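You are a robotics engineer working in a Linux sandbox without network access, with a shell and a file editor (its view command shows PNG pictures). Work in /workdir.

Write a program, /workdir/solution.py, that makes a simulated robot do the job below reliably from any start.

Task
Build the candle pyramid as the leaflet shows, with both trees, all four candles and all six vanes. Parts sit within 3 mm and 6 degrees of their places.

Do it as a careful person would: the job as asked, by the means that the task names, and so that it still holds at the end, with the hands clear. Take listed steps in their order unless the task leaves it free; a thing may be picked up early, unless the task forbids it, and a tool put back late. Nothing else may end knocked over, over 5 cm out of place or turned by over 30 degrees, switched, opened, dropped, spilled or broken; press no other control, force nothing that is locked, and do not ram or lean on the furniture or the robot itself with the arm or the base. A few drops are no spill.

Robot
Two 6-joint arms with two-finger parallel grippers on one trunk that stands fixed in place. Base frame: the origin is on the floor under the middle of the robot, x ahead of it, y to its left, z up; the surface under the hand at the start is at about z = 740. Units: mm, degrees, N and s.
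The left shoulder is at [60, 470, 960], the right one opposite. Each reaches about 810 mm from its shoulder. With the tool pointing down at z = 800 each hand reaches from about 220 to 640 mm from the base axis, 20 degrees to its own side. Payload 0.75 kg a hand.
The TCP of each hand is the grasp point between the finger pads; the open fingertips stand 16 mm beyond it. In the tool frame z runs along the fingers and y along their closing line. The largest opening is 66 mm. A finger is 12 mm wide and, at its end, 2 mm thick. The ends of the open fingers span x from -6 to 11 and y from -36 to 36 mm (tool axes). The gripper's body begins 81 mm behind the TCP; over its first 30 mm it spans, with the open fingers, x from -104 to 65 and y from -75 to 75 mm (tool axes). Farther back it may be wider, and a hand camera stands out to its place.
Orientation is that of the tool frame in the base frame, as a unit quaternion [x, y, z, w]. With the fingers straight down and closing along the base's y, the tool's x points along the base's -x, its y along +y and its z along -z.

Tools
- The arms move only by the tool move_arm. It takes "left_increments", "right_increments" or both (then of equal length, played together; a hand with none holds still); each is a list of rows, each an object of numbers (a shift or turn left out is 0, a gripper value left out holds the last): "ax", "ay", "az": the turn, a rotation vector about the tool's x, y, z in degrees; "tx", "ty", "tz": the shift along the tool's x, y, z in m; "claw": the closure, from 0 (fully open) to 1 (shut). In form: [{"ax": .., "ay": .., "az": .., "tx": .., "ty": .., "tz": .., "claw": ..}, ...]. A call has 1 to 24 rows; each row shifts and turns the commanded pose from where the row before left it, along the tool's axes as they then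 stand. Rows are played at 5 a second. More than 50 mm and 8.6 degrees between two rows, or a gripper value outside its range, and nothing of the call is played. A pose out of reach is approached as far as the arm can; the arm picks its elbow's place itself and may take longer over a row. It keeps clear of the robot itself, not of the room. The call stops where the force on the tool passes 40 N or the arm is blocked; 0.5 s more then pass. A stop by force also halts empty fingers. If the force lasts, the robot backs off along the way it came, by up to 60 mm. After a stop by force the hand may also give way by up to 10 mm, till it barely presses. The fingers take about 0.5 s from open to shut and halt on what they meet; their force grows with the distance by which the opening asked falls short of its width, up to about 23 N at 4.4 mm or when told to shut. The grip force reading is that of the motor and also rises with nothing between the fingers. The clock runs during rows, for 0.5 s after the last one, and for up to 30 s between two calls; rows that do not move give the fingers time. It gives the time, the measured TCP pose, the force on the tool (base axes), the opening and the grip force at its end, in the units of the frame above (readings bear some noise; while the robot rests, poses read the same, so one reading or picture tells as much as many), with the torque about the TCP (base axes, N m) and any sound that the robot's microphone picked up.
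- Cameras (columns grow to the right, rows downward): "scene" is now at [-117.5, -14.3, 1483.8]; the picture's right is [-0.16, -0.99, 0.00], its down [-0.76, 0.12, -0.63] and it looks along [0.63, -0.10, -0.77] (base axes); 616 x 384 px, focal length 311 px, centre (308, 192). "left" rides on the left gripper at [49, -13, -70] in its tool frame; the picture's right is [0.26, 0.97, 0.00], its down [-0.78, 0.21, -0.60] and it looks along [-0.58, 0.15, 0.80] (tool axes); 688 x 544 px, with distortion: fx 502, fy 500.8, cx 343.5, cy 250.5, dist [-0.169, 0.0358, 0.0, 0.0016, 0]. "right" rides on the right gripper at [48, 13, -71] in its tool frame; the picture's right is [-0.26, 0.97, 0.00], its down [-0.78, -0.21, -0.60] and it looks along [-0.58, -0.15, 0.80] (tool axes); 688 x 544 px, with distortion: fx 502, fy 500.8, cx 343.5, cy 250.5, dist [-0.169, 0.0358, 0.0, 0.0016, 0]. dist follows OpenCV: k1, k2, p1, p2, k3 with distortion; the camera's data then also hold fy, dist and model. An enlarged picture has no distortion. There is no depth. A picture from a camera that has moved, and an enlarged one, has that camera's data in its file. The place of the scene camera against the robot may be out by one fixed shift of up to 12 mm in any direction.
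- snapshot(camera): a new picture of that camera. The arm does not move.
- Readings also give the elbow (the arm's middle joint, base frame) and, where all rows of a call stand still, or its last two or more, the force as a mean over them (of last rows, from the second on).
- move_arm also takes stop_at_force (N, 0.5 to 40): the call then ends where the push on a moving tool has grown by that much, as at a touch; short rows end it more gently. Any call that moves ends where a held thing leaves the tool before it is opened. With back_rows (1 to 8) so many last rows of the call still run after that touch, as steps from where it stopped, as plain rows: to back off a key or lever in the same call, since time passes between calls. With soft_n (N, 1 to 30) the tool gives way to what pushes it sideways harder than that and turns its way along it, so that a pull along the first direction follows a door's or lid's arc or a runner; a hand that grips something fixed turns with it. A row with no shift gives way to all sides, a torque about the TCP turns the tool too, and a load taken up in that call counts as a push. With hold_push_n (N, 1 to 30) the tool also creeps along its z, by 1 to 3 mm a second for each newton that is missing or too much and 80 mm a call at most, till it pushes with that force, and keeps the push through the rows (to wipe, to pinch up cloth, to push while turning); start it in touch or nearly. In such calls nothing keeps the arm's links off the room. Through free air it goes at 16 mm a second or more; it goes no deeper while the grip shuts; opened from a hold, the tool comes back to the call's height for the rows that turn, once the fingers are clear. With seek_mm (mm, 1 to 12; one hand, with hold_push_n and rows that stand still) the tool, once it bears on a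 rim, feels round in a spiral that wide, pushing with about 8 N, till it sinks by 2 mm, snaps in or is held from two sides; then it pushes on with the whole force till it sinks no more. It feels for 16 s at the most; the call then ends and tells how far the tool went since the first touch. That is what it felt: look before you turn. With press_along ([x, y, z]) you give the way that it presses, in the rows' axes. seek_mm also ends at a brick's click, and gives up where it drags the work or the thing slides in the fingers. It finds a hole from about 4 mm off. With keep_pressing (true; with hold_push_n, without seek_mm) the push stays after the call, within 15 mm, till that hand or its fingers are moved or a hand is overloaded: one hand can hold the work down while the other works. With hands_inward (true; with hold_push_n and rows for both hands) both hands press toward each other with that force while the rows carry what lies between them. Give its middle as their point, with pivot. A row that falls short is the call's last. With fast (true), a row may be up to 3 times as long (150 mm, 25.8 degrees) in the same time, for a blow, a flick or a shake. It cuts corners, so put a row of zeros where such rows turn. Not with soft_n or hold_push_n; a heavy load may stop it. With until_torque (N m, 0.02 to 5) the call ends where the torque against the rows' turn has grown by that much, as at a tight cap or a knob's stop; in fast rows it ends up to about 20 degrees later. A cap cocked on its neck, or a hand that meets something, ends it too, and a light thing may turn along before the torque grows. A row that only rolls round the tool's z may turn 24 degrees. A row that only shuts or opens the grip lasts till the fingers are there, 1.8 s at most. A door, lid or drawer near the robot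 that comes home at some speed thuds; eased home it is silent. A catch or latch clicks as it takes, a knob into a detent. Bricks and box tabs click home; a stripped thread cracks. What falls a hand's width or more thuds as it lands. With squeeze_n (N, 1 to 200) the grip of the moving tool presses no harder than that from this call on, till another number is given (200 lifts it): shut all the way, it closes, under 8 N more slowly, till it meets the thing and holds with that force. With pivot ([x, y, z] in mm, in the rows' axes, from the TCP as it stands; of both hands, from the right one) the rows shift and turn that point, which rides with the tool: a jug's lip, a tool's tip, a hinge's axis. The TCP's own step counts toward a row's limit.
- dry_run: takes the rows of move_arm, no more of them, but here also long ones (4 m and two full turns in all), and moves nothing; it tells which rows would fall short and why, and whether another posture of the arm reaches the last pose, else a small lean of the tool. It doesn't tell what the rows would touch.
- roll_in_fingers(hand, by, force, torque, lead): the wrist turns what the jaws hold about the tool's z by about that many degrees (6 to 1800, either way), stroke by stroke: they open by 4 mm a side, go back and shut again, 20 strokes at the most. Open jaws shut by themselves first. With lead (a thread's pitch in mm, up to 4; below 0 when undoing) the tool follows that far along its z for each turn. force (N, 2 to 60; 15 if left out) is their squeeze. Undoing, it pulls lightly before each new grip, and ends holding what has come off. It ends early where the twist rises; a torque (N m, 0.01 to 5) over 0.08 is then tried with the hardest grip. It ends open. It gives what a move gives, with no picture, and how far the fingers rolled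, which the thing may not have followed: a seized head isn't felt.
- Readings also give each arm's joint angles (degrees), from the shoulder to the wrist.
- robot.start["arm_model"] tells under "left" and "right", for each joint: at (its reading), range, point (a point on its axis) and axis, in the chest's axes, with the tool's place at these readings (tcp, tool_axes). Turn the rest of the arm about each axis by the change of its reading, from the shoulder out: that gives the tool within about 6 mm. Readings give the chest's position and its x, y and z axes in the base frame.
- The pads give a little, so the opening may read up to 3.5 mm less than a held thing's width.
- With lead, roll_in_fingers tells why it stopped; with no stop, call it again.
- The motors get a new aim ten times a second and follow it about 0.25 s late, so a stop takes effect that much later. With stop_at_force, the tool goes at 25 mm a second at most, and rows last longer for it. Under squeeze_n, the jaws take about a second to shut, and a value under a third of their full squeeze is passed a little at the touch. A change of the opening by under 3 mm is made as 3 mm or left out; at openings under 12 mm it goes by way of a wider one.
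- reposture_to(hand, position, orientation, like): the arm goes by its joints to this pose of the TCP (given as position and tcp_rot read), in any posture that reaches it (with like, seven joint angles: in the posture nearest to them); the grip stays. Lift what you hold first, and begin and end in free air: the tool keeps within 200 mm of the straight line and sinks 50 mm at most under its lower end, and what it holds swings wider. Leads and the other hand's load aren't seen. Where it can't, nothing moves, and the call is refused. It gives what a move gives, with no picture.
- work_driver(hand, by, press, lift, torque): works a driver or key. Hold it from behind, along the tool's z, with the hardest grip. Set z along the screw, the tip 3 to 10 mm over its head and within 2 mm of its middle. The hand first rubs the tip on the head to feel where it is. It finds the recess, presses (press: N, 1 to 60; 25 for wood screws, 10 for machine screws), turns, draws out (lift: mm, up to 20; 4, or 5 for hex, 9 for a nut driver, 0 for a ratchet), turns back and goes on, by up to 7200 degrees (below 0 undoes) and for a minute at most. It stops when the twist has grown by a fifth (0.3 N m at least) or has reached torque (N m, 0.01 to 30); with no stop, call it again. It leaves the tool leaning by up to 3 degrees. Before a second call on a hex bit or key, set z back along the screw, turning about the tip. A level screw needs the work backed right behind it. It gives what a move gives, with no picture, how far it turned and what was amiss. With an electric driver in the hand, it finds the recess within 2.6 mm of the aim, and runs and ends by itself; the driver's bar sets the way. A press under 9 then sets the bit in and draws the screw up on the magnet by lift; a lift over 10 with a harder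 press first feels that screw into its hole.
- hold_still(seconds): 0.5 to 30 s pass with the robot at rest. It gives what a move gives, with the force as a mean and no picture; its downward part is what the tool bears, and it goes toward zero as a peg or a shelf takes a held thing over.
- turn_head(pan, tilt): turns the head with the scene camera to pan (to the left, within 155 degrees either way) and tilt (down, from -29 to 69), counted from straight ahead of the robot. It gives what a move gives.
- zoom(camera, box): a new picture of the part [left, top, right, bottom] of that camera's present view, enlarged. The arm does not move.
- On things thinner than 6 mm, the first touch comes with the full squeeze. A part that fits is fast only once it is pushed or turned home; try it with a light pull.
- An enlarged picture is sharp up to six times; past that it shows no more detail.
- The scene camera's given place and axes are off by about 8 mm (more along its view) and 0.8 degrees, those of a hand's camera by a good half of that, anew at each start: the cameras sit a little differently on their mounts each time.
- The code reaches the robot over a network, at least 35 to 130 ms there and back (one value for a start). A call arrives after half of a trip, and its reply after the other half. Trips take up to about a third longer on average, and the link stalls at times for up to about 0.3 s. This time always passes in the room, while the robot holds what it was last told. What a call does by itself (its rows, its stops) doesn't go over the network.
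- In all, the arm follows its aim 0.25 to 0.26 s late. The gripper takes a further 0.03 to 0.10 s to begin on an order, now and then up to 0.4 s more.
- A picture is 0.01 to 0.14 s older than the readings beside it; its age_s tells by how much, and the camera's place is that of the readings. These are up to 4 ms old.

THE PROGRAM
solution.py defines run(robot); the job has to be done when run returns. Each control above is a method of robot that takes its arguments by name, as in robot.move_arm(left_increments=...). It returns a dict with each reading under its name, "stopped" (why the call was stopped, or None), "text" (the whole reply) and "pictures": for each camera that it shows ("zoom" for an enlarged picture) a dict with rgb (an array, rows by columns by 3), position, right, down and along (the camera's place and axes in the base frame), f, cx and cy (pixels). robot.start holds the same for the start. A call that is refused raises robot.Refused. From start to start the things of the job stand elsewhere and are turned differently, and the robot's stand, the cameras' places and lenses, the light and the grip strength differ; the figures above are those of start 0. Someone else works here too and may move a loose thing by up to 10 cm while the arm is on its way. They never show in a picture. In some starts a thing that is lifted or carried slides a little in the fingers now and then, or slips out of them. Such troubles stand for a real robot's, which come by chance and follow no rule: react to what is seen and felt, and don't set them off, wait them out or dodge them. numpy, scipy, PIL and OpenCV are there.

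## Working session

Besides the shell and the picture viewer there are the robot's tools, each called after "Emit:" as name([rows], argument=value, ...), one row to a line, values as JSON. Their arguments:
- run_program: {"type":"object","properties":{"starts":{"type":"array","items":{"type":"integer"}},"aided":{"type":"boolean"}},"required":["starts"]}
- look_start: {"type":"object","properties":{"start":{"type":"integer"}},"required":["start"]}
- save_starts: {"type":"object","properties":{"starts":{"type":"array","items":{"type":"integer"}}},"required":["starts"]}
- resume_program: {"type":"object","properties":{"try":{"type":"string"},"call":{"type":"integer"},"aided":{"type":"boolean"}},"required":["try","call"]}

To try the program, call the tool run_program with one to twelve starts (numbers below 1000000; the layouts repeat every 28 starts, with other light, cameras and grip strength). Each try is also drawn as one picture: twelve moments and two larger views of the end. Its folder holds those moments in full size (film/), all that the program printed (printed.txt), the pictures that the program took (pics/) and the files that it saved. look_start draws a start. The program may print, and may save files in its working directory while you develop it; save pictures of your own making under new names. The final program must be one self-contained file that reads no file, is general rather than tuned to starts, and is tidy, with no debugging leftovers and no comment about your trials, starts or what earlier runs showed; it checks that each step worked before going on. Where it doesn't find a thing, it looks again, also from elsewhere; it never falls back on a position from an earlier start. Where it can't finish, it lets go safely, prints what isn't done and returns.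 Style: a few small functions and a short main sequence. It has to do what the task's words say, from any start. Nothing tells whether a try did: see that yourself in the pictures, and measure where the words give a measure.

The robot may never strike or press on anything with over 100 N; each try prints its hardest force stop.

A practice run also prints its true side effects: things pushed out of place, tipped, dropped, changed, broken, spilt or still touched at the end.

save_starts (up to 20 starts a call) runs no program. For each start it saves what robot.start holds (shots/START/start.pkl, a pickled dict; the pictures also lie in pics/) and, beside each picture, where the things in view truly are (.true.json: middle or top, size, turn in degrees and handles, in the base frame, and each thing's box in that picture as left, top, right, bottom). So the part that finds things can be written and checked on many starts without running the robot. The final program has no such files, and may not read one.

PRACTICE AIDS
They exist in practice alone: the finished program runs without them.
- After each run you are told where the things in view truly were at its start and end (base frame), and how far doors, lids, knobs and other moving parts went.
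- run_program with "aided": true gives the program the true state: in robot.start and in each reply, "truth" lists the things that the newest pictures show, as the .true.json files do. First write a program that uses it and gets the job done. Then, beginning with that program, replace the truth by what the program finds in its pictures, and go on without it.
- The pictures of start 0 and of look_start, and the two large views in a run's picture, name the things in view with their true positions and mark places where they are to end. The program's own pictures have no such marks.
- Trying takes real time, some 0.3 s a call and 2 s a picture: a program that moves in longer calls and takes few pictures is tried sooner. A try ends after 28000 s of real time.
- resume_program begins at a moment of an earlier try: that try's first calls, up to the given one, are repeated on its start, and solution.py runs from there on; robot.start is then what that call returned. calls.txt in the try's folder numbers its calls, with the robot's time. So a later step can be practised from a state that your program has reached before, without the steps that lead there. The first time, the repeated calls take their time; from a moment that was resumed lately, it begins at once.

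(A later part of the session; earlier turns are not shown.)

```bash
cd /workdir; cat src/l_hands.py
```

```text
# ---------------------------------------------------------------- picking, passing and placing

def grasp(arm, part, grip, width):
    """Goes in from the standoff and shuts the fingers on a part; gives the part's pose in the hand."""
    goal, opening = part.pose @ grip, arm.opening
    arm.settle(goal @ shift(z=-22), (0, 0, 12), (1.6, 1.6, 3))
    arm.line(goal @ shift(z=-8), stride=5.0, free=False)
    blocked = arm.feed(goal, goal[:3, 2]) > 3
    if not blocked:
        arm.open_to(0)
    print(f"   grasp miss {arm.miss(goal).round(1)} opening {arm.opening} width {width}")  #D
    if blocked or not max(width - 8, 0.3) < arm.opening < width + 3:
        show(world_of[0], "badgrasp", [world_of[0].hand_picture(arm), zoom_on(world_of[0], part)], part)  #D
        let_go(arm, opening)
        raise Trouble(f"the fingers did not close on the {part.name} as expected")
    return inverse(grip @ shift(*(inverse(goal) @ arm.pose)[:3, 3] * [1, 0, 1]))


def take(arm, part, local):
    arm.load, arm.held_opening = part, arm.opening
    part.failed_grips.pop()
    part.parent, part.local, part.seat, part.sure, part.views = arm.stance, local, None, False, []


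def let_go(arm, opening):
    arm.load = None
    arm.open_to(opening)
    arm.line(arm.pose @ shift(z=-STANDOFF), stride=6.0, free=False)


def rises(arm, goal, slack):
    """Lifts the hand to a pose; gives whether it gets there, or sags as under the weight of a board."""
    arm.line(goal, stride=3.0, free=False)
    print(f"   loose lag {arm.miss(goal).round(1)} F {arm.force}")  #D
    return arm.miss(goal)[2] < slack


def draw_out(world, arm, height):
    """Sets the held vane upright and draws it from its stand, at another slant each time it binds; gives whether it is out."""
    vane, tray = arm.load, world.one("tray")
    tenon, upright = vane.local @ TENON, shift(*(vane.pose @ TENON)[:3, 3]) @ turn("z", heading(vane.pose[:, 0]))
    for axis, angle in (("y", 0), ("y", -2), ("x", 2), ("x", -2), ("z", 3), ("z", -3), ("y", 2)):
        start = upright @ turn(axis, angle) @ inverse(tenon)
        print(f"   loose try {axis} {angle} turn {arm.miss(start).round(1)}")  #D
        arm.line(start, stride=3.0, free=False)
        shown = share_at_rest(world, tray)
        if rises(arm, shift(z=13) @ start, 3.4) and rises(arm, shift(z=height) @ start, 5.5):
            if share_at_rest(world, tray) >= 0.79 * shown:
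                return True
    arm.line(upright @ inverse(tenon), stride=3.0, free=False)
    return False


def lift(world, arm, opening):
    """Lifts a part that was just gripped; leaves a vane in its stand if it jams there."""
    part, height = arm.load, world.headroom(arm.load)
    if not in_stand(world, part):
        arm.line(shift(z=height) @ arm.pose, stride=4.0, free=False)
    elif not draw_out(world, arm, height):
        part.failed_grips.append(inverse(part.local))
        part.ride_on(None)
        let_go(arm, opening)
        raise Trouble("the vane jams in its stand")
    check_grip(world, arm, close_views(world, arm, part.centre)[0])


def pick(world, part, arm, way_in, grip, width, opening):
    """Looks at a part once more from just before it, takes it and lifts it."""
    part.failed_grips.append(way_in)
    world.park(arm.other)
    pictures = part.views or [zoom_on(world, part)]
    world.travel(arm, arm.true.joints_for(part.pose @ way_in @ shift(z=-STANDOFF)))
    arm.open_to(WIDEST)
    picture, part.sure = world.hand_picture(arm), False
    before = part.pose  #D
    unknowns = [Loose(part, spread(4, 4)), Drift(arm.stance, spread(0.8, 0.12))]
    outlines = fit(pictures + [picture], [part], world.things, unknowns, (16, 8, 4, 2))
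    share = agreement([outline for outline in outlines if outline.picture is picture])[0]
    show(world, "standoff_" + part.name, [picture], part)  #D
    print(f"   standoff share {share:.2f} moved {offset(part.pose, before).round(1)}")  #D
    if share < (0.27 if len(part.failed_grips) > 1 else 0.6):
        raise Trouble(f"the {part.name} is no longer where it was")
    arm.open_to(opening)
    part.pose = part.pose @ way_in @ inverse(grip)
    take(arm, part, grasp(arm, part, grip, width))
    lift(world, arm, opening)


def slide(world, part, arm, hand, pull):
    """Hooks the shut fingers behind a part that no grip suits, and draws it to a better place."""
    part.slides += 1
    print(f"  hook {arm.side} at {hand[:3, 3].round()} lean {angle_between(hand[:3, 2], -UP):.0f} pull {pull.round()}")  #D
    world.park(arm.other)
    arm.open_to(0)
    world.travel(arm, arm.true.joints_for(shift(z=LIFT) @ hand))
    arm.settle(shift(z=9) @ hand, FINGERTIP)
    arm.feed(hand, -UP, FINGERTIP)
    show(world, "hook", [world.hand_picture(arm), zoom_on(world, part)], part)  #D
    arm.line(shift(*pull) @ hand, stride=3.0, free=False)
    show(world, "hooked", [world.hand_picture(arm), zoom_on(world, part)], part)  #D
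    arm.line(shift(z=LIFT) @ arm.pose, stride=5.0, free=False)
    part.pose, part.sure = shift(*pull / 3) @ part.pose, False


def tow_base(world):
    """Slides the base a little toward the robot, if a hand can take hold of it."""
    base, (cost, arm, grip, opening) = world.one("base"), tow_plan(world)
    print(f"  tow {arm.side} cost {cost:.1f} at {grip[:3, 3].round()} lean {angle_between(grip[:3, 2], -UP):.0f}")  #D
    if cost < np.inf:
        world.park(arm.other)
        world.travel(arm, arm.true.joints_for(base.pose @ grip @ shift(z=-STANDOFF)))
        arm.open_to(opening)
        grasp(arm, base, grip, 21.0)
        held = inverse(arm.pose) @ base.pose
        arm.line(shift(-TOW) @ arm.pose, stride=3.0, free=False)
        base.pose = shift(*(arm.pose @ held - base.pose)[:2, 3]) @ base.pose
        let_go(arm, opening)
        take_stock(world)


def spin_rotor(world, arm, hands):
    """Dips the shut fingertips behind a blade and leads them round the hub."""
    world.park(arm.other)
    arm.open_to(0)
    world.travel(arm, arm.true.joints_for(shift(z=LIFT + 15) @ hands[0]))
    arm.line(hands[0], stride=5.0, free=False)
    show(world, "sweep", [world.hand_picture(arm), world.scene_picture(world.one("hub").centre, 320)])  #D
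    arm.follow(arm.joints_at(hands[1:]), free=False)
    show(world, "swept", [world.hand_picture(arm), world.scene_picture(world.one("hub").centre, 320)])  #D
    arm.line(shift(z=LIFT + 15) @ hands[-1], stride=5.0, free=False)
    take_stock(world)


def set_aside(world, arm):
    """Lays the held part on the table, feeling for it, so that it can be taken anew."""
    part, (cost, hand, opening) = arm.load, aside_plan(world, arm)
    if cost == np.inf:
        raise Trouble(f"there is no room to lay the {part.name} down")
    world.park(arm.other)
    world.travel(arm, arm.true.joints_for(shift(z=LIFT) @ hand))
    arm.feed(hand, -UP, beyond=3.0)
    part.ride_on(None)
    part.setbacks = 0
    let_go(arm, opening)


def hand_over(world, giver, joints, grip, width):
    """Passes the held part to the other hand."""
    part, taker = giver.load, giver.other
    part.failed_grips.append(grip)
    world.park(taker)
    world.travel(giver, joints)
    taker.open_to(WIDEST)
    world.travel(taker, taker.true.joints_for(part.pose @ grip @ shift(z=-STANDOFF - 20)))
    pictures = [world.hand_picture(giver), zoom_on(world, part), world.hand_picture(taker)]
    check_grip(world, giver, pictures)
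    unknowns = [Loose(part, in_fingers(giver, 1)), Drift(taker.stance, spread(1.5, 0.2)), Loose(pictures[1].camera, spread(0.01, 0.08))]
    outlines = fit(pictures, [part], world.things, unknowns, (12, 6, 3, 2))
    show(world, "meeting_" + part.name, pictures, part)  #D
    print(f"   meeting share {agreement(outlines)[0]:.2f} drift {taker.stance.drift.round(1)}")  #D
    taker.open_to(min(width + 14, WIDEST))
    take(taker, part, grasp(taker, part, grip, width))
    let_go(giver, min(giver.opening + 14, WIDEST))
    check_grip(world, taker, close_views(world, taker, part.centre)[0])


def lower(arm, seat, attempt, height):
    """Lowers the held part from a height over its seat, a little to one side on later attempts; gives how far short it stays."""
    way, foot = -seat.pose[:3, 2], arm.load.local[:3, 3]
    aside = turn("z", 137.5 * attempt) @ shift(0.45 * np.sqrt(max(attempt - 1, 0))) @ turn("z", -137.5 * attempt)
    goal = seat.pose @ aside @ inverse(arm.load.local)
    arm.settle(shift(*-way * height) @ goal, foot, (0.8, 0.8, 1.5), free=height > STEPS[arm.load.name][2])
    return arm.feed(goal, way, foot, 5.0, 8)


def insert(world, arm, seat):
    """Sets the held part into its seat under the eye of the other hand, aiming anew till it is seen to be in."""
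    part, depth = arm.load, STEPS[arm.load.name][2]
    for attempt in range(7):
        if has_entered(part, seat):
            height = rise(part, seat) + 3
        else:
            height, goal = depth + 3, seat.pose @ inverse(part.local)
            if attempt:
                arm.line(shift(z=depth + HOVER - 6 - rise(part, seat)) @ arm.pose, stride=5.0, free=False)
            if attempt % 3 == 0:
                watch(world, arm, part.position - HOVER / 2 * UP, [goal, goal @ shift(z=-STANDOFF)])
            aim(world, arm, seat)
        short = lower(arm, seat, attempt, height)
        print(f"   attempt {attempt} short {short:.1f}")  #D
        aim(world, arm, seat)
        print(f"   before release off seat {offset(part.pose, seat.pose).round(1)} misfit {misfit(part, seat):.2f}")  #D
        if (short < 3 and misfit(part, seat) < 1.2) or (in_slot(part, seat) and (attempt > 1 or rise(part, seat) < 6)):
            return
    raise Trouble(f"the {part.name} does not go into its place")


def press_home(world, part, seat):
    """Presses a vane down into its slot with shut fingertips; gives the arm that did it."""
    cost, arm, hand = press_plan(world, part)
    if cost == np.inf:
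        raise Trouble(f"no hand can press the {part.name} home")
    print(f"  press {arm.side} cost {cost:.1f} lean {angle_between(hand[:3, 2], -UP):.0f} rise {rise(part, seat):.1f}")  #D
    world.park(arm.other)
    arm.open_to(0)
    world.travel(arm, arm.true.joints_for(shift(z=LIFT) @ hand))
    arm.settle(shift(z=7) @ hand, FINGERTIP)
    arm.feed(shift(z=-rise(part, seat)) @ hand, -UP, FINGERTIP, 6.0, 6)
    show(world, "press", [world.hand_picture(arm), zoom_on(world, part)], part)  #D
    arm.line(shift(z=LIFT + 15) @ hand, stride=5.0, free=False)
    return turn_to(world, part.centre, 220, left_out=part) or arm


def confirm(world, arm, part, seat):
    """Checks by a hand's camera that a part sits in its seat, and presses it home if it sticks."""
    part.parent, part.local = seat.parent, seat.local
    share = measure_seated(world, arm, part, seat)
    for _ in range(3):
        if share > 0.5 and sticks(part, seat):
            share = measure_seated(world, press_home(world, part, seat), part, seat)
    if share < 0.5 or not sits(part, seat):
        part.ride_on(None)
        part.seat, part.sure = None, False
        raise Trouble(f"the {part.name} does not seem to sit in its place")


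def place(world, arm, seat, spin, opening):
    part = arm.load
    part.local = part.local @ inverse(spin)
    world.park(arm.other)
    world.travel(arm, arm.true.joints_for(seat.pose @ shift(z=STEPS[part.name][2] + HOVER) @ inverse(part.local)))
    try:
        insert(world, arm, seat)
    except Trouble:
        if not in_slot(part, seat):
            raise
    part.ride_on(None)
    let_go(arm, opening)
    arm.open_to(WIDEST)
    confirm(world, arm, part, seat)
```

```bash
cd /workdir; cat src/m_main.py src/i_find.py
```

```text
# ---------------------------------------------------------------- the job

def free_seats(world, name):
    carrier, places, _ = STEPS[name]
    seats = [Frame(place, world.one(carrier)) for place in places]
    if name == "hub":
        seats[0].local = seats[0].local @ turn("z", heading(world.one("base").pose[:, 0]) - heading(seats[0].pose[:, 0]))
    taken = [part.seat.local[:3, 3] for part in world.all(name) if part.seat is not None]
    return [seat for seat in seats if all(np.linalg.norm(seat.local[:3, 3] - other) > 5 for other in taken)]


def review(world, name):
    """Makes sure of the loose parts of a kind, searching for one if none is known; notes those that sit in a seat."""
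    if not make_sure(world, name):
        take_stock(world)
        if not make_sure(world, name):
            hunt(world, name)
    for part in world.loose(name):
        for seat in free_seats(world, name):
            if np.linalg.norm(part.centre - carry(seat.pose, part.middle)) < 18 and sits(part, seat):
                break


def next_pick(world, name):
    """The plan for picking up a part of a kind, first of all one that lies where the pyramid grows."""
    loose, seats = world.loose(name), free_seats(world, name)
    in_the_way = [part for part in loose if any(np.linalg.norm(part.position - seat.position) < 25 for seat in seats)]
    close_by = [part for part in loose if np.linalg.norm(part.centre - world.one("base").centre) < 240]
    for parts in filter(None, (in_the_way, close_by, loose)):
        plan = pick_plan(world, parts, seats)
        if plan[0] < 9 or (plan[0] < np.inf and parts is in_the_way):
            break
    return plan


def better_spin(world, limit):
    """A way to turn a free slot toward an arm, if the next vane then costs less than a limit: the arm and its poses."""
    hub, plans = world.one("hub"), [(limit,)]
    home, slots = hub.pose, np.array([heading(seat.pose[:, 0]) for seat in free_seats(world, "vane")])
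    for arm in world.arms:
        angle = min(wrapped(heading(arm.true.shoulder[:3, 3] - hub.position) - 25 * SIDES[arm.side] - slots), key=abs)
        effort, *sweep = sweep_plan(world, angle)
        if effort < np.inf and abs(angle) > 10:
            hub.pose = home @ turn("z", angle)
            plans.append((next_pick(world, "vane")[0] + effort / 2 + 1, *sweep))
            hub.pose = home
            print(f"  spin option {angle:.0f} for {arm.side}: effort {effort:.1f} by {sweep[0].side}, cost {plans[-1][0]:.1f} against {limit:.1f}")  #D
    return cheapest(plans)[1:]


def fetch(world, name):
    """Picks up a part of a kind, or first spins the rotor or slides the part where that is needed."""
    cost, part, *plan = next_pick(world, name)
    sweep = better_spin(world, cost) if name == "vane" and cost > 5 else ()
    print(f"  pick {name} cost {cost:.1f} {plan[0].side} at {plan[2][:3, 3].round()} lean {angle_between((part.pose @ plan[1])[:3, 2], -UP):.0f} width {plan[3]} open {plan[4]:.0f} skew {angle_between(plan[1][:3, 1], plan[2][:3, 1]):.0f}") if not sweep else 0  #D
    awkward = cost > 17 + 4 * part.slides and not in_stand(world, part)
    hook = hook_plan(world, part)[1:] if awkward and not sweep else ()
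    if sweep:
        spin_rotor(world, *sweep)
    elif hook:
        slide(world, part, *hook)
    elif cost < np.inf:
        pick(world, part, *plan)
    else:
        raise Trouble(f"no hand can take the {name} where it lies")


def deliver(world, arm):
    """Gets the held part into a free seat, passing it between the hands where its grip does not suit."""
    name = arm.load.name
    seats = free_seats(world, name)
    for passes in (2, 1, 0, None):
        direct = place_plan(world, arm, seats)
        if direct[0] < PASSING or passes is None:
            break
        cost, *plan = pass_plan(world, arm, next(itertools.islice(onward_costs(world, arm.load, seats), passes, None)), direct[0])
        print(f"  pass cost {cost:.1f} direct {direct[0]:.1f}", plan and (plan[1][:3, 3].round(), arm.true.tool(plan[0])[:3, 3].round()))  #D
        if cost == np.inf:
            break
        hand_over(world, arm, *plan)
        arm = arm.other
    print(f"  place cost {direct[0]:.1f} {arm.side} open {direct[3]:.0f}")  #D
    if direct[0] == np.inf:
        raise Trouble(f"the {name} cannot be set in as it is held")
    place(world, arm, *direct[1:])


def advance(world, name):
    """Takes the next step toward seating one more part of a kind."""
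    if not world.holders():
        if out_of_reach(world):
            tow_base(world)
        review(world, name)
        if world.loose(name):
            fetch(world, name)
    for arm in world.holders():
        deliver(world, arm)


def recover(world):
    """Gets the hands clear after a setback, makes sure of what they hold or lays it down, and looks the table over."""
    for arm in world.arms:
        if arm.has_lost_load():
            world.forget(arm.load)
            arm.load = None
        world.back_off(arm)
    for arm in world.holders():
        world.park(arm.other)
        arm.load.setbacks += 1
        if arm.load.setbacks > 2:
            set_aside(world, arm)
        else:
            world.park(arm)
            watch(world, arm, arm.load.centre)
            check_grip(world, arm, close_views(world, arm, arm.load.centre)[0])
    take_stock(world)


def complete(world, name):
    """Fills all seats for a kind of part, as long as there is progress."""
    tries, shaken = 0, False
    while free_seats(world, name):
        missing, tries = len(free_seats(world, name)), tries + 1
        print(name, "try", tries, "call", callno(world), "cpu", round(_tm.process_time()))  #D
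        if tries > 14:
            raise Trouble(f"a {name} could not be set in")
        try:
            if shaken:
                recover(world)
            shaken = False
            advance(world, name)
        except SETBACKS as trouble:
            print("Setback:", trouble)
            _tb.print_exc(file=_sys.stdout) if not isinstance(trouble, Trouble) else 0  #D
            shaken = True
        if len(free_seats(world, name)) < missing:
            tries = 0
            dump_state(world, name + str(COUNTS[name] - missing + 1))  #D


def prepare(world):
    """Finds the fixtures and calibrates the arms and cameras against them."""
    for _ in range(3):
        world.things = []
        try:
            survey = world.survey()
            find_fixtures(world, survey)
            share = calibrate(world, survey)
            print("calibrated", share)  #D
            if share > 0.6:
                return
        except SETBACKS as trouble:
            print("Setback:", trouble)
    raise Trouble("the base and the boards could not be made out")


def look_again(world, part):
    """Takes a second, close look at a seated part that is in doubt."""
    try:
        confirm(world, turn_to(world, part.centre, 220, left_out=part) or world.arms[0], part, part.seat)
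    except SETBACKS as trouble:
        print("Setback:", trouble)


def build(world):
    for _ in range(3):
        for name in STEPS:
            if free_seats(world, name):
                take_stock(world)
                complete(world, name)
        for part in inspect(world):
            look_again(world, part)
        if not world.loose(*STEPS):
            return
    raise Trouble("some parts do not stay in their places")


def withdraw(world):
    """Lays down what is still held and takes the hands out of the way."""
    for arm in world.arms:
        try:
            world.back_off(arm)
            if arm.load is not None and not arm.has_lost_load():
                set_aside(world, arm)
            world.park(arm)
        except SETBACKS as trouble:
            print("Setback:", trouble)


def run(robot):
    world = World(robot)
    try:
        prepare(world)
        dump_state(world, "calibrated")  #D
        build(world)
        print("The pyramid is built.")
    except SETBACKS as trouble:
        seated = [part.name for part in world.things if part.seat is not None]
        print(f"Not finished: {trouble}. Still to be set in:",
              ", ".join(f"{count - seated.count(name)} x {name}" for name, count in COUNTS.items() if seated.count(name) < count))
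    withdraw(world)


# ---------------------------------------------------------------- finding loose parts

COUNTS = {name: len(seats) for name, (_, seats, _) in STEPS.items()}
# For each part: its telling material, the size of that patch, and the least area in mm2 that it must explain.
LOOKS = {"turntable": (WHITE, 25, 1500), "hub": (WOOD, 14, 700), "beam": (RED, 12, 900), "tree": (GREEN, 8, 200),
         "vane": (PALE, 12, 450), "candle": (RED, 7, 150), "post": (WOOD, 9, 400), "shaft": (PALE, 7, 300)}
# Turns of a part that change its silhouette only a little.
LOOKALIKES = {"turntable": turn("z", np.arange(12, 180, 12)), "hub": turn("z", np.arange(10, 60, 10)),
              "beam": shift(z=6) @ turn("x", [-40, -20, 20, 40]) @ shift(z=-6),
              "vane": shift(z=6.6) @ turn("x", [-30, 30, 180]) @ shift(z=-6.6)}


def attitudes(name):
    """Turns that cover the ways in which a part may stand or lie."""
    if name == "vane":
        return chain(turn("z", np.arange(0, 360, 12)), turn("y", [-22, 0, 22]), turn("x", np.arange(13, 360, 30)))
    if name == "beam":
        return chain(turn("z", np.arange(0, 180, 5)), turn("x", [0, 45, 90, 135]))
    return np.r_[turn("y", [0, 180]), chain(turn("z", np.arange(0, 360, 12)), turn("y", [15, 50, 90, 115]))]


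def guesses(search, body, seeds, count):
    """Likely poses of a body near some seeds, with the area that each explains."""
    axes = "xyz" if body.name in ("vane", "beam") else "xy"
    return [search.polish(body, pose, axes) for seed in seeds
            for _, pose in search.poses(body, attitudes(body.name), seed, 0.7 * body.radius, count)]


def find_parts(world, picture, name, count):
    """Adds up to so many parts of a kind to the world, where the picture shows something unexplained."""
    if not count:
        return []
    material, size, least = LOOKS[name]
    search, body = Search(picture, world.things + picture.grippers, 2, world.top), Body(name, SHAPES[name], np.eye(4))
    found, poses = [], []
    for _ in range(2):
        if len(found) < count:
            poses += [pose for _, pose in guesses(search, body, search.seeds(material, size, count - len(found) + 3), 2)]
        while poses and len(found) < count:
            area, pose = best(search.match(body, pose, 4) for pose in poses)
            if area < least:
                break
            found.append(world.add(name, pose))
            search.explain(found[-1])
            print(f"   found {name} area {area:.0f} at {found[-1].centre.round()} tilt {angle_between(pose[:3, 2], UP):.0f}")  #D
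    return found


def triangulate(searches, body, pose, reach):
    """The pose shifted to where the sight lines of its best matches in several pictures meet."""
    centre = carry(pose, body.middle)
    normal, push = 0.01 * np.eye(3), np.zeros(3)
    for search in searches:
        area, matched = search.match(body, pose, reach)
        if area > LOOKS[body.name][2] / 3:
            there = carry(matched, body.middle)
            sight = unit(there - search.picture.camera.position)
            across = np.eye(3) - np.outer(sight, sight)
            normal, push = normal + across, push + across @ (there - centre)
    return shift(*np.linalg.solve(normal, push)) @ pose


def merit(searches, body, outlines):
    """How well a body explains the pictures, by the area that it covers and the edges that it follows."""
    total = sum(search.match(body, body.pose, 0)[0] for search in searches) / 8
    for outline in outlines:
        share, hits = agreement([outline])
        total += outline.spacing * (hits - 0.5 * (hits / share - hits if hits else np.sum(~outline.hidden)))
    return total


def searches_for(world, part, pictures):
    others = [thing for thing in world.things if thing is not part]
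    return [Search(p, others + p.grippers, max(1, round(p.scale(part.centre) * 1.4))) for p in pictures if in_view(p, part)]


def try_pose(world, part, pose, searches, looseness):
    """Fits a part to the pictures from one pose on; gives the merit, the share of agreeing edges and the pose."""
    part.pose = pose
    outlines = fit([search.picture for search in searches], [part], world.things, [Loose(part, looseness)], (8, 5, 3, 2))
    return merit(searches, part, outlines), agreement(outlines)[0], part.pose


def identify(world, part, pictures):
    """Finds the pose of a part that lies about where it was thought to, whichever way up; gives how sure that is."""
    searches, poses = searches_for(world, part, pictures), [part.pose]
    for search in searches:
        eye = search.picture.camera.position
        ray = unit(part.centre - eye)[None]
        poses += [pose for _, pose in guesses(search, part, eye + ray * cast(search.grounds, eye, ray)[0], 4)]
    poses = [triangulate(searches, part, triangulate(searches, part, pose, 25), 8) for pose in poses]
    tried = [try_pose(world, part, pose, searches, spread(8, 12)) for pose in poses]
    tried += [try_pose(world, part, best(tried)[2] @ twist, searches, spread(8, 12)) for twist in LOOKALIKES.get(part.name, ())]
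    score, share, part.pose = best(tried)
    rival = max((other for other, _, pose in tried if apart(part, pose, part.pose) > 12), default=0)
    print(f"   identify {part.name} share {share:.2f} merit {score:.0f}/{rival:.0f} at {part.centre.round(1)} tilt {angle_between(part.pose[:3, 2], UP):.0f}")  #D
    return share * (0.8 if rival > 0.93 * score else 1)
```

```bash
cd /workdir; cat dev/flip.py dev/t_seq.py; head -3 /tmp/f1.txt; python - <<'E'
rows=[l.split() for f in ('/tmp/f1.txt','/tmp/f2.txt') for l in open(f) if ' share ' in l]
print(len(rows))
out=[]
for r in rows:
    try:
        s,sf=float(r[-2]),float(r[-1]); d=float(r[r.index('d')+1])
    except Exception as e: continue
    if sf-s>0.04: out.append((round(sf-s,2),' '.join(r)))
for o in sorted(out,reverse=True): print(o)
E
```

```text
exec(open('of.py').read())
FLIP=shift(z=6.6)@turn('x',180)@shift(z=-6.6)
for pat in sys.argv[1:]:
  run,a,b=pat.split(':')
  for f in sorted(glob.glob(f'/workdir/runs/{run}*/ov/*_vane.pkl')):
    n=f.split('/')[-1]
    if not int(a)<=int(n[:4])<=int(b) or not ('grip' in n or 'standoff' in n or 'meeting' in n): continue
    w,pics,part=_U(open(f,'rb')).load(); pose=part.pose
    if 'standoff' in n: pics=part.views+pics
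    t=time.time(); S=searches_for(w,part,pics)
    r=[try_pose(w,part,p,S,spread(1.5,2)) for p in (pose,pose@FLIP)]
    print(f.split('/')[-3][-8:],n[:10],len(pics),f"{r[0][0]:.0f} {r[1][0]:.0f} d {r[1][0]-r[0][0]:.0f} share {r[0][1]:.2f} {r[1][1]:.2f} {time.time()-t:.1f}s",flush=True)
import os, glob
def run(robot):
    cfg=eval(open('/workdir/dev/cfg.txt').read())
    for a,b in cfg['states']:
        w=restore_state(robot,glob.glob(f"/workdir/runs/{a}*/state_{b}.pkl")[0])
        if all(np.abs(x.nominal.read(robot.start)-x.stance.joints).max()<.6 for x in w.arms): break
    else: raise KeyError('STATE MISMATCH')
    for t in w.things:
        for k,v in dict(failed_grips=[],setbacks=0,slides=0).items(): t.__dict__.setdefault(k,v)
    w.top=table_top(w.survey()) if cfg.get('top') else w.top
    if a in cfg.get('nowedge',()): Grips('vane').twisting=np.zeros(len(Grips('vane').widths))
    if cfg.get('nolag'):
        r0=rises; globals()['rises']=lambda *x: r0(*x) or True
    if cfg.get('more'):
        n0=len(free_seats(w,'vane')); fs=free_seats
        def fs2(world,name):
            r=fs(world,name)
            if name=='vane' and len(r)<=n0-cfg['more']: raise KeyError('enough')
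            return r
        globals()['free_seats']=fs2
    try:
        for name in STEPS:
            if free_seats(w,name): complete(w,name)
            if name==cfg.get('until'): return
        print('doubtful',len(inspect(w)))
    finally: dump_state(w,'last')
start140 0765_stand 3 1295 882 d -413 share 0.95 0.75 0.2s
start140 0775_grip_ 2 572 488 d -84 share 0.88 0.82 0.1s
start140 0781_grip_ 3 323 257 d -66 share 0.58 0.52 0.4s
916
```

```bash
cd /workdir; python - <<'E'
rows=[l.split() for f in ('/tmp/f1.txt','/tmp/f2.txt') for l in open(f) if ' share ' in l]
out=[]
for r in rows:
    s,sf=float(r[-3]),float(r[-2]); d=float(r[r.index('d')+1])
    if sf-s>0.04: out.append((round(sf-s,2),' '.join(r)))
for o in sorted(out,reverse=True): print(o)
print('---')
for r in rows:
    if r[0] in('start162','start143') and (860<int(r[1][:4])<920 and r[0]=='start162' or 1045<int(r[1][:4])<1090 and r[0]=='start143'): print(' '.join(r))
E
sed -n '/^vane\|"vane"/p' src/c_parts.py
```

```text
(0.18, 'start143 1062_grip_ 2 96 145 d 48 share 0.61 0.79 0.2s')
(0.16, 'start162 0873_grip_ 2 385 497 d 113 share 0.72 0.88 0.1s')
(0.12, 'start162 0862_stand 3 641 794 d 153 share 0.81 0.93 0.2s')
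(0.1, 'start162 0900_grip_ 3 292 446 d 154 share 0.59 0.69 0.3s')
(0.07, 'start146 0867_grip_ 2 508 522 d 14 share 0.76 0.83 0.1s')
(0.05, 'start162 1265_meeti 3 532 529 d -2 share 0.85 0.90 0.2s')
(0.05, 'start159 1170_grip_ 3 456 476 d 20 share 0.78 0.83 0.2s')
(0.05, 'start158 1435_grip_ 3 -32 153 d 185 share 0.62 0.67 0.4s')
(0.05, 'start143 1070_grip_ 3 343 401 d 58 share 0.78 0.83 0.4s')
---
start143 1049_stand 3 1615 1557 d -58 share 0.91 0.90 0.3s
start143 1062_grip_ 2 96 145 d 48 share 0.61 0.79 0.2s
start143 1070_grip_ 3 343 401 d 58 share 0.78 0.83 0.4s
start143 1086_grip_ 3 219 226 d 7 share 0.79 0.74 0.5s
start162 0862_stand 3 641 794 d 153 share 0.81 0.93 0.2s
start162 0873_grip_ 2 385 497 d 113 share 0.72 0.88 0.1s
start162 0881_grip_ 3 421 474 d 53 share 0.83 0.83 0.2s
start162 0881_meeti 3 470 537 d 66 share 0.89 0.90 0.2s
start162 0892_grip_ 2 389 388 d -1 share 0.92 0.88 0.1s
start162 0900_grip_ 3 292 446 d 154 share 0.59 0.69 0.3s
start162 0918_grip_ 3 501 548 d 48 share 0.90 0.87 0.3s
    "vane": vane(),
    "vane": ("hub", SLOTS, 20),
```

```bash
cd /workdir; cat src/j_plan.py
```

```text
# ---------------------------------------------------------------- choosing grips

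PASSING, TOW = 3.0, 40.0
ROUND = turn("z", np.arange(0, 360, 15))
EITHER_WAY = turn("z", [0, 180])


def round_grips(height, leans, bearings=0, depths=0):
    """Grips across a round section, with the hand leaning from its axis."""
    return chain(turn("z", bearings), shift(z=height), turn("y", 180 - np.array(leans)), shift(z=depths), EITHER_WAY)


def flat_grips(places, tips, leans):
    """Grips on two faces, with the fingertips at some height along the z of each place."""
    leans = np.array(leans)
    heights = tips + 15.5 * np.cos(np.radians(leans)) + 2.5 * np.abs(np.sin(np.radians(leans)))
    return chain(places, shift(z=heights) @ turn("y", 180 - leans), EITHER_WAY @ shift(-3.5))


def shank_grips(x, roll, tips, leans, drawback):
    """A family of grips across the shank of a vane, by its faces or, rolled between them, by its edges."""
    width = np.abs(turn("x", roll)[1, 1:3]) @ [11.8, 13.2]
    return flat_grips(shift(x, 0, 6.6) @ turn("x", [roll, roll + 180]), tips, leans), width, drawback + tips / 12


def grip_families(name):
    """The turns that leave a part the same, and its grips as poses of the hand, width and drawback."""
    leans, steep = np.arange(0, 121, 15), np.arange(-60, 61, 15)
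    if name == "turntable":
        rims = chain(turn("z", np.arange(0, 180, 30)), shift(52, 0, 3) @ turn("y", 90) @ turn("z", 90))
        return EITHER_WAY, [(round_grips(37, leans[:6], np.arange(0, 180, 15)), 22, 0),
                            (flat_grips(rims, -22, [-30, 0, 30]), 6, 1)]
    if name == "hub":
        rims = chain(turn("z", [0, 30]), shift(29, 0, 12.5) @ turn("y", 90) @ turn("z", 90))
        return ROUND[::4], [(round_grips(41.5, leans[:3], [0, 15, 30, 45]), 17.8, 0),
                            (round_grips(38.5, leans[3:6], [0, 15, 30, 45]), 17.8, 0),
                            (flat_grips(rims, -17, [-30, 0, 30]), 25, 1), (round_grips(6, [135, 160, 180], [0, 30]), 58, 2)]
    if name == "beam":
        return chain(EITHER_WAY, shift(z=6) @ turn("x", [0, 180]) @ shift(z=-6)), [
            (flat_grips(shift(x), tips, angles), 25.6, (x / 80) ** 3 + tips / 8) for tips in (0.5, 3, 5.5)
            for x, angles in ((0, steep), (25, steep), (50, steep), (72, steep[:5]), (84, [-38, -49, -60]))]
    if name == "vane":
        blade, tenon = shift(z=6.6) @ turn("x", 28 + 90), chain(shift(z=[-9, -13]), turn("x", np.arange(60, 301, 20)))
        return np.eye(4)[None], [
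            *(shank_grips(x, roll, tips, angles, 0.6) for roll in (0, 90) for tips in (-7, -3.5, -1)
              for x, angles in ((4, steep), (11, steep[:8]), (19, steep[:6]))),
            *(shank_grips(x, roll, -6, steep, 3.0) for roll in (22, 45, 68, 112, 135, 158) for x in (4, 22)),
            (flat_grips(tenon @ turn("z", 90), -3, [0]), 14, 2.0),
            *((chain(blade @ shift(80), turn("y", np.arange(150, 391, 20)), shift(z=-depth), EITHER_WAY), 2.7, depth / 30)
              for depth in (2, 14))]
    sections = {"tree": [(18, 28, 0), (47, 18, 1.5), (6, 20, 1)],
                "candle": [(10, 13.8, 0.2), (24, 13.8, 0.2), (42, 13.8, 0), (56, 13.8, 0.1)],
                "post": [(10.5, 19.4, 0.3), (88, 19.4, 0)],
                "shaft": [(35, 12, 0.2), (65, 12, 0.1), (96, 12, 0), (114, 8, 0.4)]}
    return ROUND, [(round_grips(height, angles, 0, depth), width, drawback + (depth / 12) ** 2)
                   for height, width, drawback in sections[name]
                   for angles, depth in ((leans, 0), (leans[:5], -6), ([*leans[3:], 52], -11.5))]


def askew(grips):
    """Ways to pinch the end of the beam at an angle, so that it swings about a corner into line with the pads.

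    Each is the number of a grip, the beam's swing, the width to open for and the drawback.
    """
    for k, grip in enumerate(grips):
        x, _, z = carry(grip, [3.5, 0, 15.5])
        for angle in (-36, -29, -22, -15, 15, 22, 29, 36) if x > 70 else ():
            side, slope = np.sign(angle), np.tan(np.radians(abs(angle)))
            span = 25.6 * np.hypot(1, slope) + (90 - x) * slope
            if span < WIDEST - 7 and z + (90 - x) * (-grip[2, 2] - 0.35) < 14 - 3 * slope:
                yield k, shift(90, -12.8 * side) @ turn("z", angle) @ shift(-90, side * span / 2), span, 0.5 + 3 * slope


def crowding(room, least):
    """The cost of coming so near to something."""
    return np.where(room > least, 2.5 * np.maximum(1 - (room - least) / 8, 0) ** 3, np.inf)


@functools.cache
class Grips:
    """All ways to hold a kind of part, as poses of the hand in the part's frame."""

    def __init__(self, name):
        self.symmetries, families = grip_families(name)
        poses = np.vstack([family[0] for family in families])
        widths, drawbacks = (np.concatenate([np.full(len(f[0]), f[k], float) for f in families]) for k in (1, 2))
        part, back = [Body(name, SHAPES[name], np.eye(4))], shift(z=-np.arange(0, 50, 8.0))[:, None]
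        fits = gaps(part, poses, hand_balls(widths), 2, -np.inf) > -0.4
        fits &= gaps(part, poses @ back, hand_balls(widths + 8), 3, -np.inf).min(0) > 1.5
        slant = angle_between(carry(poses, (49, 0, -70)) - part[0].middle, UP)
        drawbacks += 1.5 * np.maximum(1 - slant / 36, 0) * (name in ("tree", "candle", "post", "shaft"))
        self.poses, self.widths, self.drawbacks = poses[fits], widths[fits], drawbacks[fits]
        self.turned = self.symmetries[:, None] @ self.poses
        # Grips by the edges of its shank twist a vane, which does harm where a stand or the other hand holds it.
        self.twisting = np.select([name != "vane", self.widths > 17, self.widths > 15], [0, 2.0, np.inf])
        ways_in = [(k, np.eye(4), width, 0.0) for k, width in enumerate(self.widths)]
        self.ways_in = [np.array(column) for column in zip(*ways_in, *(askew(self.poses) if name == "beam" else ()))]

    def passing_from(self, grip, width):
        """For each turn and grip, the cost of taking the part so from a hand that holds it."""
        takers = inverse(grip) @ self.turned
        cost = PASSING + 2 * np.maximum(takers[..., 2, 2], 0) + self.drawbacks + self.twisting
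        cost[(takers[..., 2, 2] >= 0.5) | (np.linalg.norm(takers[..., :3, 3], axis=-1) < 18)] = np.inf
        ok = np.isfinite(cost)
        balls = hand_balls(np.broadcast_to(self.widths + 12, ok.shape)[ok])
        room = gaps(gripper_bodies(width + 10), takers[ok], balls, 30, -np.inf)
        cost[ok] += crowding(room / 2.5, 1.5)
        return cost

    def passing(self):
        return np.array([self.passing_from(grip, width).min(0) for grip, width in zip(self.poses, self.widths)])


def distrust(part, grips):
    """The cost of grips for being like those that have failed on a part."""
    return sum(2.0 * np.all(np.abs(grips - failed) < (0.45, 0.45, 0.45, 9), (-1, -2)) for failed in part.failed_grips)


def in_stand(world, part):
    return part.name == "vane" and gaps(world.all("tray"), part.pose @ TENON, np.zeros((1, 4))) < -3


def glare(arm, hands):
    """The cost of a hand's camera looking up into the light."""
    return np.maximum(hands[..., 2, :3] @ arm.mount[:3, 2] + 0.5, 0)


def station(arm, hands, widths, rise, obstacles, extra=0.0, caution=1.0):
    """The cost of gripping or letting go at each pose of the hand, and the best opening for it.

    Of the poses that differ only in their first index, the dearer ones are not checked and are given up.
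    """
    stops = np.stack([hands, hands @ shift(z=-18), hands @ shift(z=-STANDOFF), shift(z=rise / 2) @ hands, shift(z=rise) @ hands])
    joints = arm.true.joints_for(stops)
    least, widths = 2 * awkwardness(joints).max(0) + 3 * glare(arm, hands) + extra, np.broadcast_to(widths, hands.shape[:-2])
    costs, openings, ranks = np.full(least.shape, np.inf), np.zeros(least.shape), least.argsort(0).argsort(0)
    for batch in range(14):
        for margin, drawback in ((16, 0), (8, 0.7)):
            due = (ranks >= 2 ** batch - 1) & (ranks < 2 ** (batch + 1) - 1) & (least + drawback < costs.min(0) - 0.05)
            if due.any():
                opening = np.minimum(widths[due] + margin, WIDEST)
                room = gaps(obstacles, hands[due], hand_balls(widths[due]), 9)
                for stop in joints:
                    room = np.minimum(room, room_at(arm, stop[due], hand_balls(opening), obstacles, 9))
                cost = least[due] + drawback + caution * crowding(room, 0.8)
                openings[due], costs[due] = np.where(cost < costs[due], opening, openings[due]), np.minimum(cost, costs[due])
    return costs, openings


def placing(world, arm, part, seats, grips, widths):
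    """For each seat and turn of the part, and each grip, the cost of setting it in and the opening to let go with."""
    hands = chain([seat.pose for seat in seats], Grips(part.name).symmetries)[:, None] @ grips
    eyes, feet = (inverse(hands) @ world.head.pose)[..., :3, 3], inverse(grips)[..., :3, 3]
    hidden = screened(gripper_bodies(WIDEST)[:1], feet, eyes)
    leverage = (np.linalg.norm(grips[..., :2, 3], axis=-1) / 36) ** 3
    return station(arm, hands, widths, STEPS[part.name][2] + HOVER, world.fixed(part), 0.6 * hidden + leverage, 2.0)


def onward_costs(world, part, seats):
    """For each arm and grip, the cost of getting the part into a seat: directly, then with ever more passes."""
    grips = Grips(part.name)
    costs = {arm: placing(world, arm, part, seats, grips.poses, grips.widths)[0].min(0) for arm in world.arms}
    while True:
        yield costs
        costs = {arm: np.minimum(costs[arm], (grips.passing + costs[arm.other]).min(1)) for arm in world.arms}


def pick_plan(world, parts, seats):
    """The cheapest way to pick up one of some parts: its cost, the part, the arm, the hand's pose on the part before
    and after it shuts, the grip's width and the opening.
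    """
    grips, plans = Grips(parts[0].name), []
    numbers, swings, spans, drawbacks = grips.ways_in
    hands = chain(grips.symmetries, swings @ grips.poses[numbers])
    for passes, onward in zip(range(4), onward_costs(world, parts[0], seats)):
        for part, arm in itertools.product(parts, world.arms):
            extra = grips.drawbacks + onward[arm] + (grips.twisting if in_stand(world, part) else 0)
            extra = np.resize(drawbacks + extra[numbers], len(hands)) + distrust(part, hands)
            cost, openings = station(arm, part.pose @ hands, np.resize(spans, len(hands)), world.headroom(part),
                                     world.fixed(part), extra)
            k = cost.argmin()
            at = k // len(numbers), numbers[k % len(numbers)]
            plans.append((cost[k], part, arm, hands[k], grips.turned[at], grips.widths[at[1]], openings[k]))
        if cheapest(plans)[0] < PASSING * (passes + 1):
            break
    return cheapest(plans)


def place_plan(world, arm, seats):
    """The cheapest way to set the held part in: its cost, the seat, the part's turn in it and the opening."""
    cost, openings = placing(world, arm, arm.load, seats, inverse(arm.load.local), arm.opening + 1.5)
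    k, turns = cost.argmin(), Grips(arm.load.name).symmetries
    return cost[k, 0], seats[k // len(turns)], turns[k % len(turns)], openings[k, 0]


def meetings(world, giver):
    """Poses of a hand for passing its part on, well over the table and the things on it, with the cost of each."""
    places = shift(*np.meshgrid([300, 360, 420, 480], [-240, -160, -80, 0, 80, 160, 240], TABLE + np.array([130, 200, 270])))
    hands = places.reshape(-1, 1, 4, 4) @ np.eye(4)[None].repeat(500, 0)
    hands[..., :3, :3] = Rotation.random(hands[..., 0, 0].size, 0).as_matrix().reshape(hands[..., :3, :3].shape)
    joints = giver.true.joints_for(np.stack([hands, hands @ shift(z=-STANDOFF)]))
    cost = awkwardness(joints).max(0) + np.abs(joints[0] - giver.joints).mean(-1) / 150 + glare(giver, hands)
    hands, joints, cost = hands[cost < 1.2], joints[:, cost < 1.2], cost[cost < 1.2]
    under = carry(hands, giver.load.local[:3, 3])
    cost += (under[:, 2] - TABLE) / 400 + np.maximum(1 - inset(world.top, under) / 120, 0)
    cost += np.maximum(1 - np.linalg.norm((under - world.one("base").position)[:, :2], axis=1) / 200, 0)
    return hands, joints, cost


def clear_meeting(world, giver, mine, theirs, opening):
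    """Whether both arms have room at these joint angles."""
    bodies = Stance(giver, mine[0] - giver.errors, giver.opening).bodies
    return (room_at(giver, mine, burden(giver, 16), world.fixed(giver.load), 35).min() >= 35
            and room_at(giver.other, theirs, hand_balls(opening), world.fixed(giver.load), 35).min() >= 35
            and room_at(giver.other, theirs, hand_balls(opening), bodies[3:], 35).min() >= 35)


def pass_plan(world, giver, onward, limit):
    """The cheapest way under a limit to pass the held part on: its cost, the giver's joints, the new grip, its width."""
    part, taker, grips, plans = giver.load, giver.other, Grips(giver.load.name), []
    costs = grips.passing_from(inverse(part.local), giver.opening + 1.5) + onward[taker] + distrust(part, grips.turned)
    choices = [np.unravel_index(k, costs.shape) for k in np.argsort(costs, None)[:25] if costs.flat[k] < limit]
    hands, mine, efforts = meetings(world, giver) if choices else [None] * 3
    for at in choices:
        grip, width = grips.turned[at], grips.widths[at[1]]
        theirs = taker.true.joints_for(hands @ part.local @ grip @ shift(z=[0, -STANDOFF])[:, None])
        cost = costs[at] + (efforts + awkwardness(theirs).max(0) + glare(taker, hands @ part.local @ grip)) / 2
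        for k in np.argsort(cost)[:40]:
            if cost[k] < min(limit, cheapest(plans)[0]) and clear_meeting(world, giver, mine[:, k], theirs[:, k], width + 14):
                plans.append((cost[k], mine[0, k], grip, width))
    return cheapest(plans)


def pulls(world, arm, part):
    """Ways to slide a part, the best first: each with the cost of taking the part where it then lies, and the shift."""
    grips, shoulder, found = Grips(part.name), arm.true.shoulder[:3, 3], []
    for bearing, length in itertools.product(heading(shoulder - part.centre) + np.arange(0, 360, 30), (25, 40, 55)):
        pull = carry(turn("z", bearing), (length, 0, 0))
        rooms = gaps(world.fixed(part), shift(*np.outer(pull, np.linspace(0, 1, 9))), body_balls(part, shift(z=2) @ part.pose))
        hands = shift(*0.8 * pull) @ part.pose @ grips.turned
        taking = station(arm, hands.reshape(-1, 4, 4), np.resize(grips.widths, hands.size // 16), LIFT, world.fixed(part))[0]
        reach = ((np.linalg.norm((part.centre + pull - shoulder)[:2]) - 430) / 70) ** 2
        if inset(world.top, part.centre + pull) > part.radius / 2:
            found.append((min(taking.min(), 6) + reach + max(min(rooms[0], 0) - rooms.min() - 1, 0) / 2, pull))
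    return sorted(found, key=lambda entry: entry[0])


def hook_for(world, arm, part, pull):
    """The cheapest way to set shut fingertips behind a part and pull them along: its cost and the hand's pose."""
    span, back = np.arange(-part.radius - 30, part.radius + 35, 5), -unit(pull)
    tips = chain(shift(*part.centre[:2], TABLE) @ turn("z", heading(back)), shift(*np.meshgrid(span, span, np.arange(3, 28, 3))))
    tips = tips[gaps([part], tips, np.zeros((1, 4))) > 2.5]
    for aside in (-7, 7):
        tips = tips[gaps([part], tips, np.array([(-x, aside, 5, 0) for x in range(10, 36, 5)])) < 0]
    track = np.outer(np.arange(0, np.linalg.norm(pull) + 15, 5), [-1, 0, 0, 0])
    bearings = heading(part.centre - arm.true.shoulder[:3, 3]) - heading(back) + np.arange(-40, 41, 20)
    hands = chain(tips[gaps(world.fixed(part), tips, track) > 1.5], turn("z", bearings),
                  turn("y", 180 - np.array([15, 28, 40, 50])), EITHER_WAY @ shift(*-FINGERTIP))
    hands = hands[np.abs(gaps([part], hands, hand_balls(0)[HAND_BALLS[:, 2] > -15], 5, -np.inf) - 2) < 1.5]
    joints = arm.true.joints_for(shift(*np.array([LIFT * UP, 0 * UP, pull / 2, pull, pull + LIFT * UP]).T)[:, None] @ hands)
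    place = carry(hands, FINGERTIP) - part.centre
    cost = awkwardness(joints).max(0) + (place @ (back + 4 * UP) + np.abs(place @ np.cross(back, UP))) / 30
    some = np.argsort(cost)[:min(1500, np.isfinite(cost).sum())]
    cost = cost[some] + crowding(room_at(arm, joints[:, some], hand_balls(0), world.fixed(part)).min(0), 0.8)
    return cheapest(zip(cost, hands[some]))


def hook_plan(world, part):
    """The cheapest way to slide a part to where it can be taken: its cost, the arm, its pose and the pull."""
    arm, plans = min(world.arms, key=lambda arm: np.linalg.norm(part.centre - arm.true.shoulder[:3, 3])), []
    for cost, pull in pulls(world, arm, part):
        effort, *hand = hook_for(world, arm, part, pull) if len(plans) < 4 else [np.inf]
        plans += [(cost + effort, arm, *hand, pull)] if effort < np.inf else []
    return cheapest(plans)


def tow_plan(world):
    """The cheapest way to take hold of the base by a candle cup: its cost, the arm, the grip and the opening."""
    base, plans = world.one("base"), []
    grips = chain([shift(*at) for at in CUPS], ROUND, round_grips(32, [0, 15, 30, 45], 0, -8))
    for arm in world.arms:
        hands = base.pose @ grips
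        ends = awkwardness(arm.true.joints_for(shift(-TOW) @ hands))
        cost, openings = station(arm, hands, 27.0, LIFT, world.fixed(), ends + hands[:, 0, 3] / 100)
        plans.append((cost.min(), arm, grips[cost.argmin()], openings[cost.argmin()]))
    return cheapest(plans)


def out_of_reach(world):
    """Whether the base stands so far off that neither hand gets to one of its cups."""
    cups = carry(world.one("base").pose, np.c_[CUPS, np.zeros(len(CUPS))])
    return np.min([np.linalg.norm((cups - arm.true.shoulder[:3, 3])[:, :2], axis=1) for arm in world.arms], 0).max() > 732


def sweep_plan(world, angle):
    """The cheapest way to spin the rotor by pushing a blade with shut fingertips: its cost, the arm and its poses."""
    hub, way, plans = world.one("hub"), np.sign(angle), []
    vanes = [vane for vane in world.riders(hub) if vane is not hub]
    bearings = np.r_[np.linspace(-30 * way, angle - 18 * way, int(abs(angle) / 5) + 3), angle - 26 * way]
    leans = chain(ROUND[::2], turn("y", [180, 165, 150]), ROUND[::3] @ shift(*-FINGERTIP))
    for arm, vane in itertools.product(world.arms, vanes):
        tips = hub.position + carry(turn("z", heading(vane.pose[:, 0]) + bearings), (75, 0, 20))
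        hands = shift(*tips.T)[:, None] @ leans
        joints = arm.true.joints_for(np.r_[hands[::3], shift(z=LIFT + 15) @ hands[[0, -1]]])
        cost = awkwardness(joints).max(0) + glare(arm, leans) + 1 + leans[:, 2, 2]
        some = np.argsort(cost)[:min(20, np.isfinite(cost).sum())]
        room = np.minimum(room_at(arm, joints[0, some], hand_balls(0), vanes, 20),
                          room_at(arm, joints[:, some], hand_balls(0), world.fixed(*vanes), 20).min(0))
        plans += [(each, arm, hands[:, k]) for each, k in zip(cost[some] + crowding(room, 5), some)]
    return cheapest(plans)


def press_plan(world, vane):
    """The cheapest way to set shut fingertips on a vane, over its tenon: its cost, the arm and its pose."""
    spot = shift(*carry(vane.pose, [2, 0, 13.2]))
    hands = chain(spot, ROUND, turn("y", [180, 168, 156, 144]), ROUND[::3] @ shift(*-FINGERTIP))
    leaning = (angle_between(hands[:, :3, 2], -UP) / 30) ** 2
    costs = {arm: station(arm, hands, 0.0, LIFT + 15, world.fixed(vane), leaning)[0] for arm in world.arms}
    return cheapest((cost.min(), arm, hands[cost.argmin()]) for arm, cost in costs.items())


def aside_plan(world, arm):
    """The cheapest way to lay the held part on a free piece of the table: its cost, the hand's pose, the opening."""
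    part, spots = arm.load, chain(shift(*np.meshgrid(range(260, 661, 40), range(-640, 641, 40), TABLE + 20)))
    spots = spots[(inset(world.top, spots[:, :3, 3]) > part.radius + 25)]
    room = gaps(world.fixed(part), spots, np.zeros((1, 4)), part.radius + 40, -np.inf)
    spots = spots[np.argsort(np.abs(np.linalg.norm((spots - arm.true.shoulder)[:, :2, 3], axis=1) - 430) / 4 - room)[:6]]
    turns = chain(ROUND[::2], turn("y", [0, 90, 180, 270]), turn("z", np.arange(0, 360, 30)), shift(*-part.middle))
    heights = 3 - carry(turns, part.corners)[..., 2].min(1)
    hands = chain(spots, shift(z=heights - 20) @ turns, inverse(part.local))
    toppling = np.resize(heights / 15 * (turns[:, 2, 2] < 0.9), len(hands))
    cost, openings = station(arm, hands, arm.opening + 1.5, LIFT, world.fixed(part), toppling)
    return cost.min(), hands[cost.argmin()], openings[cost.argmin()]
```

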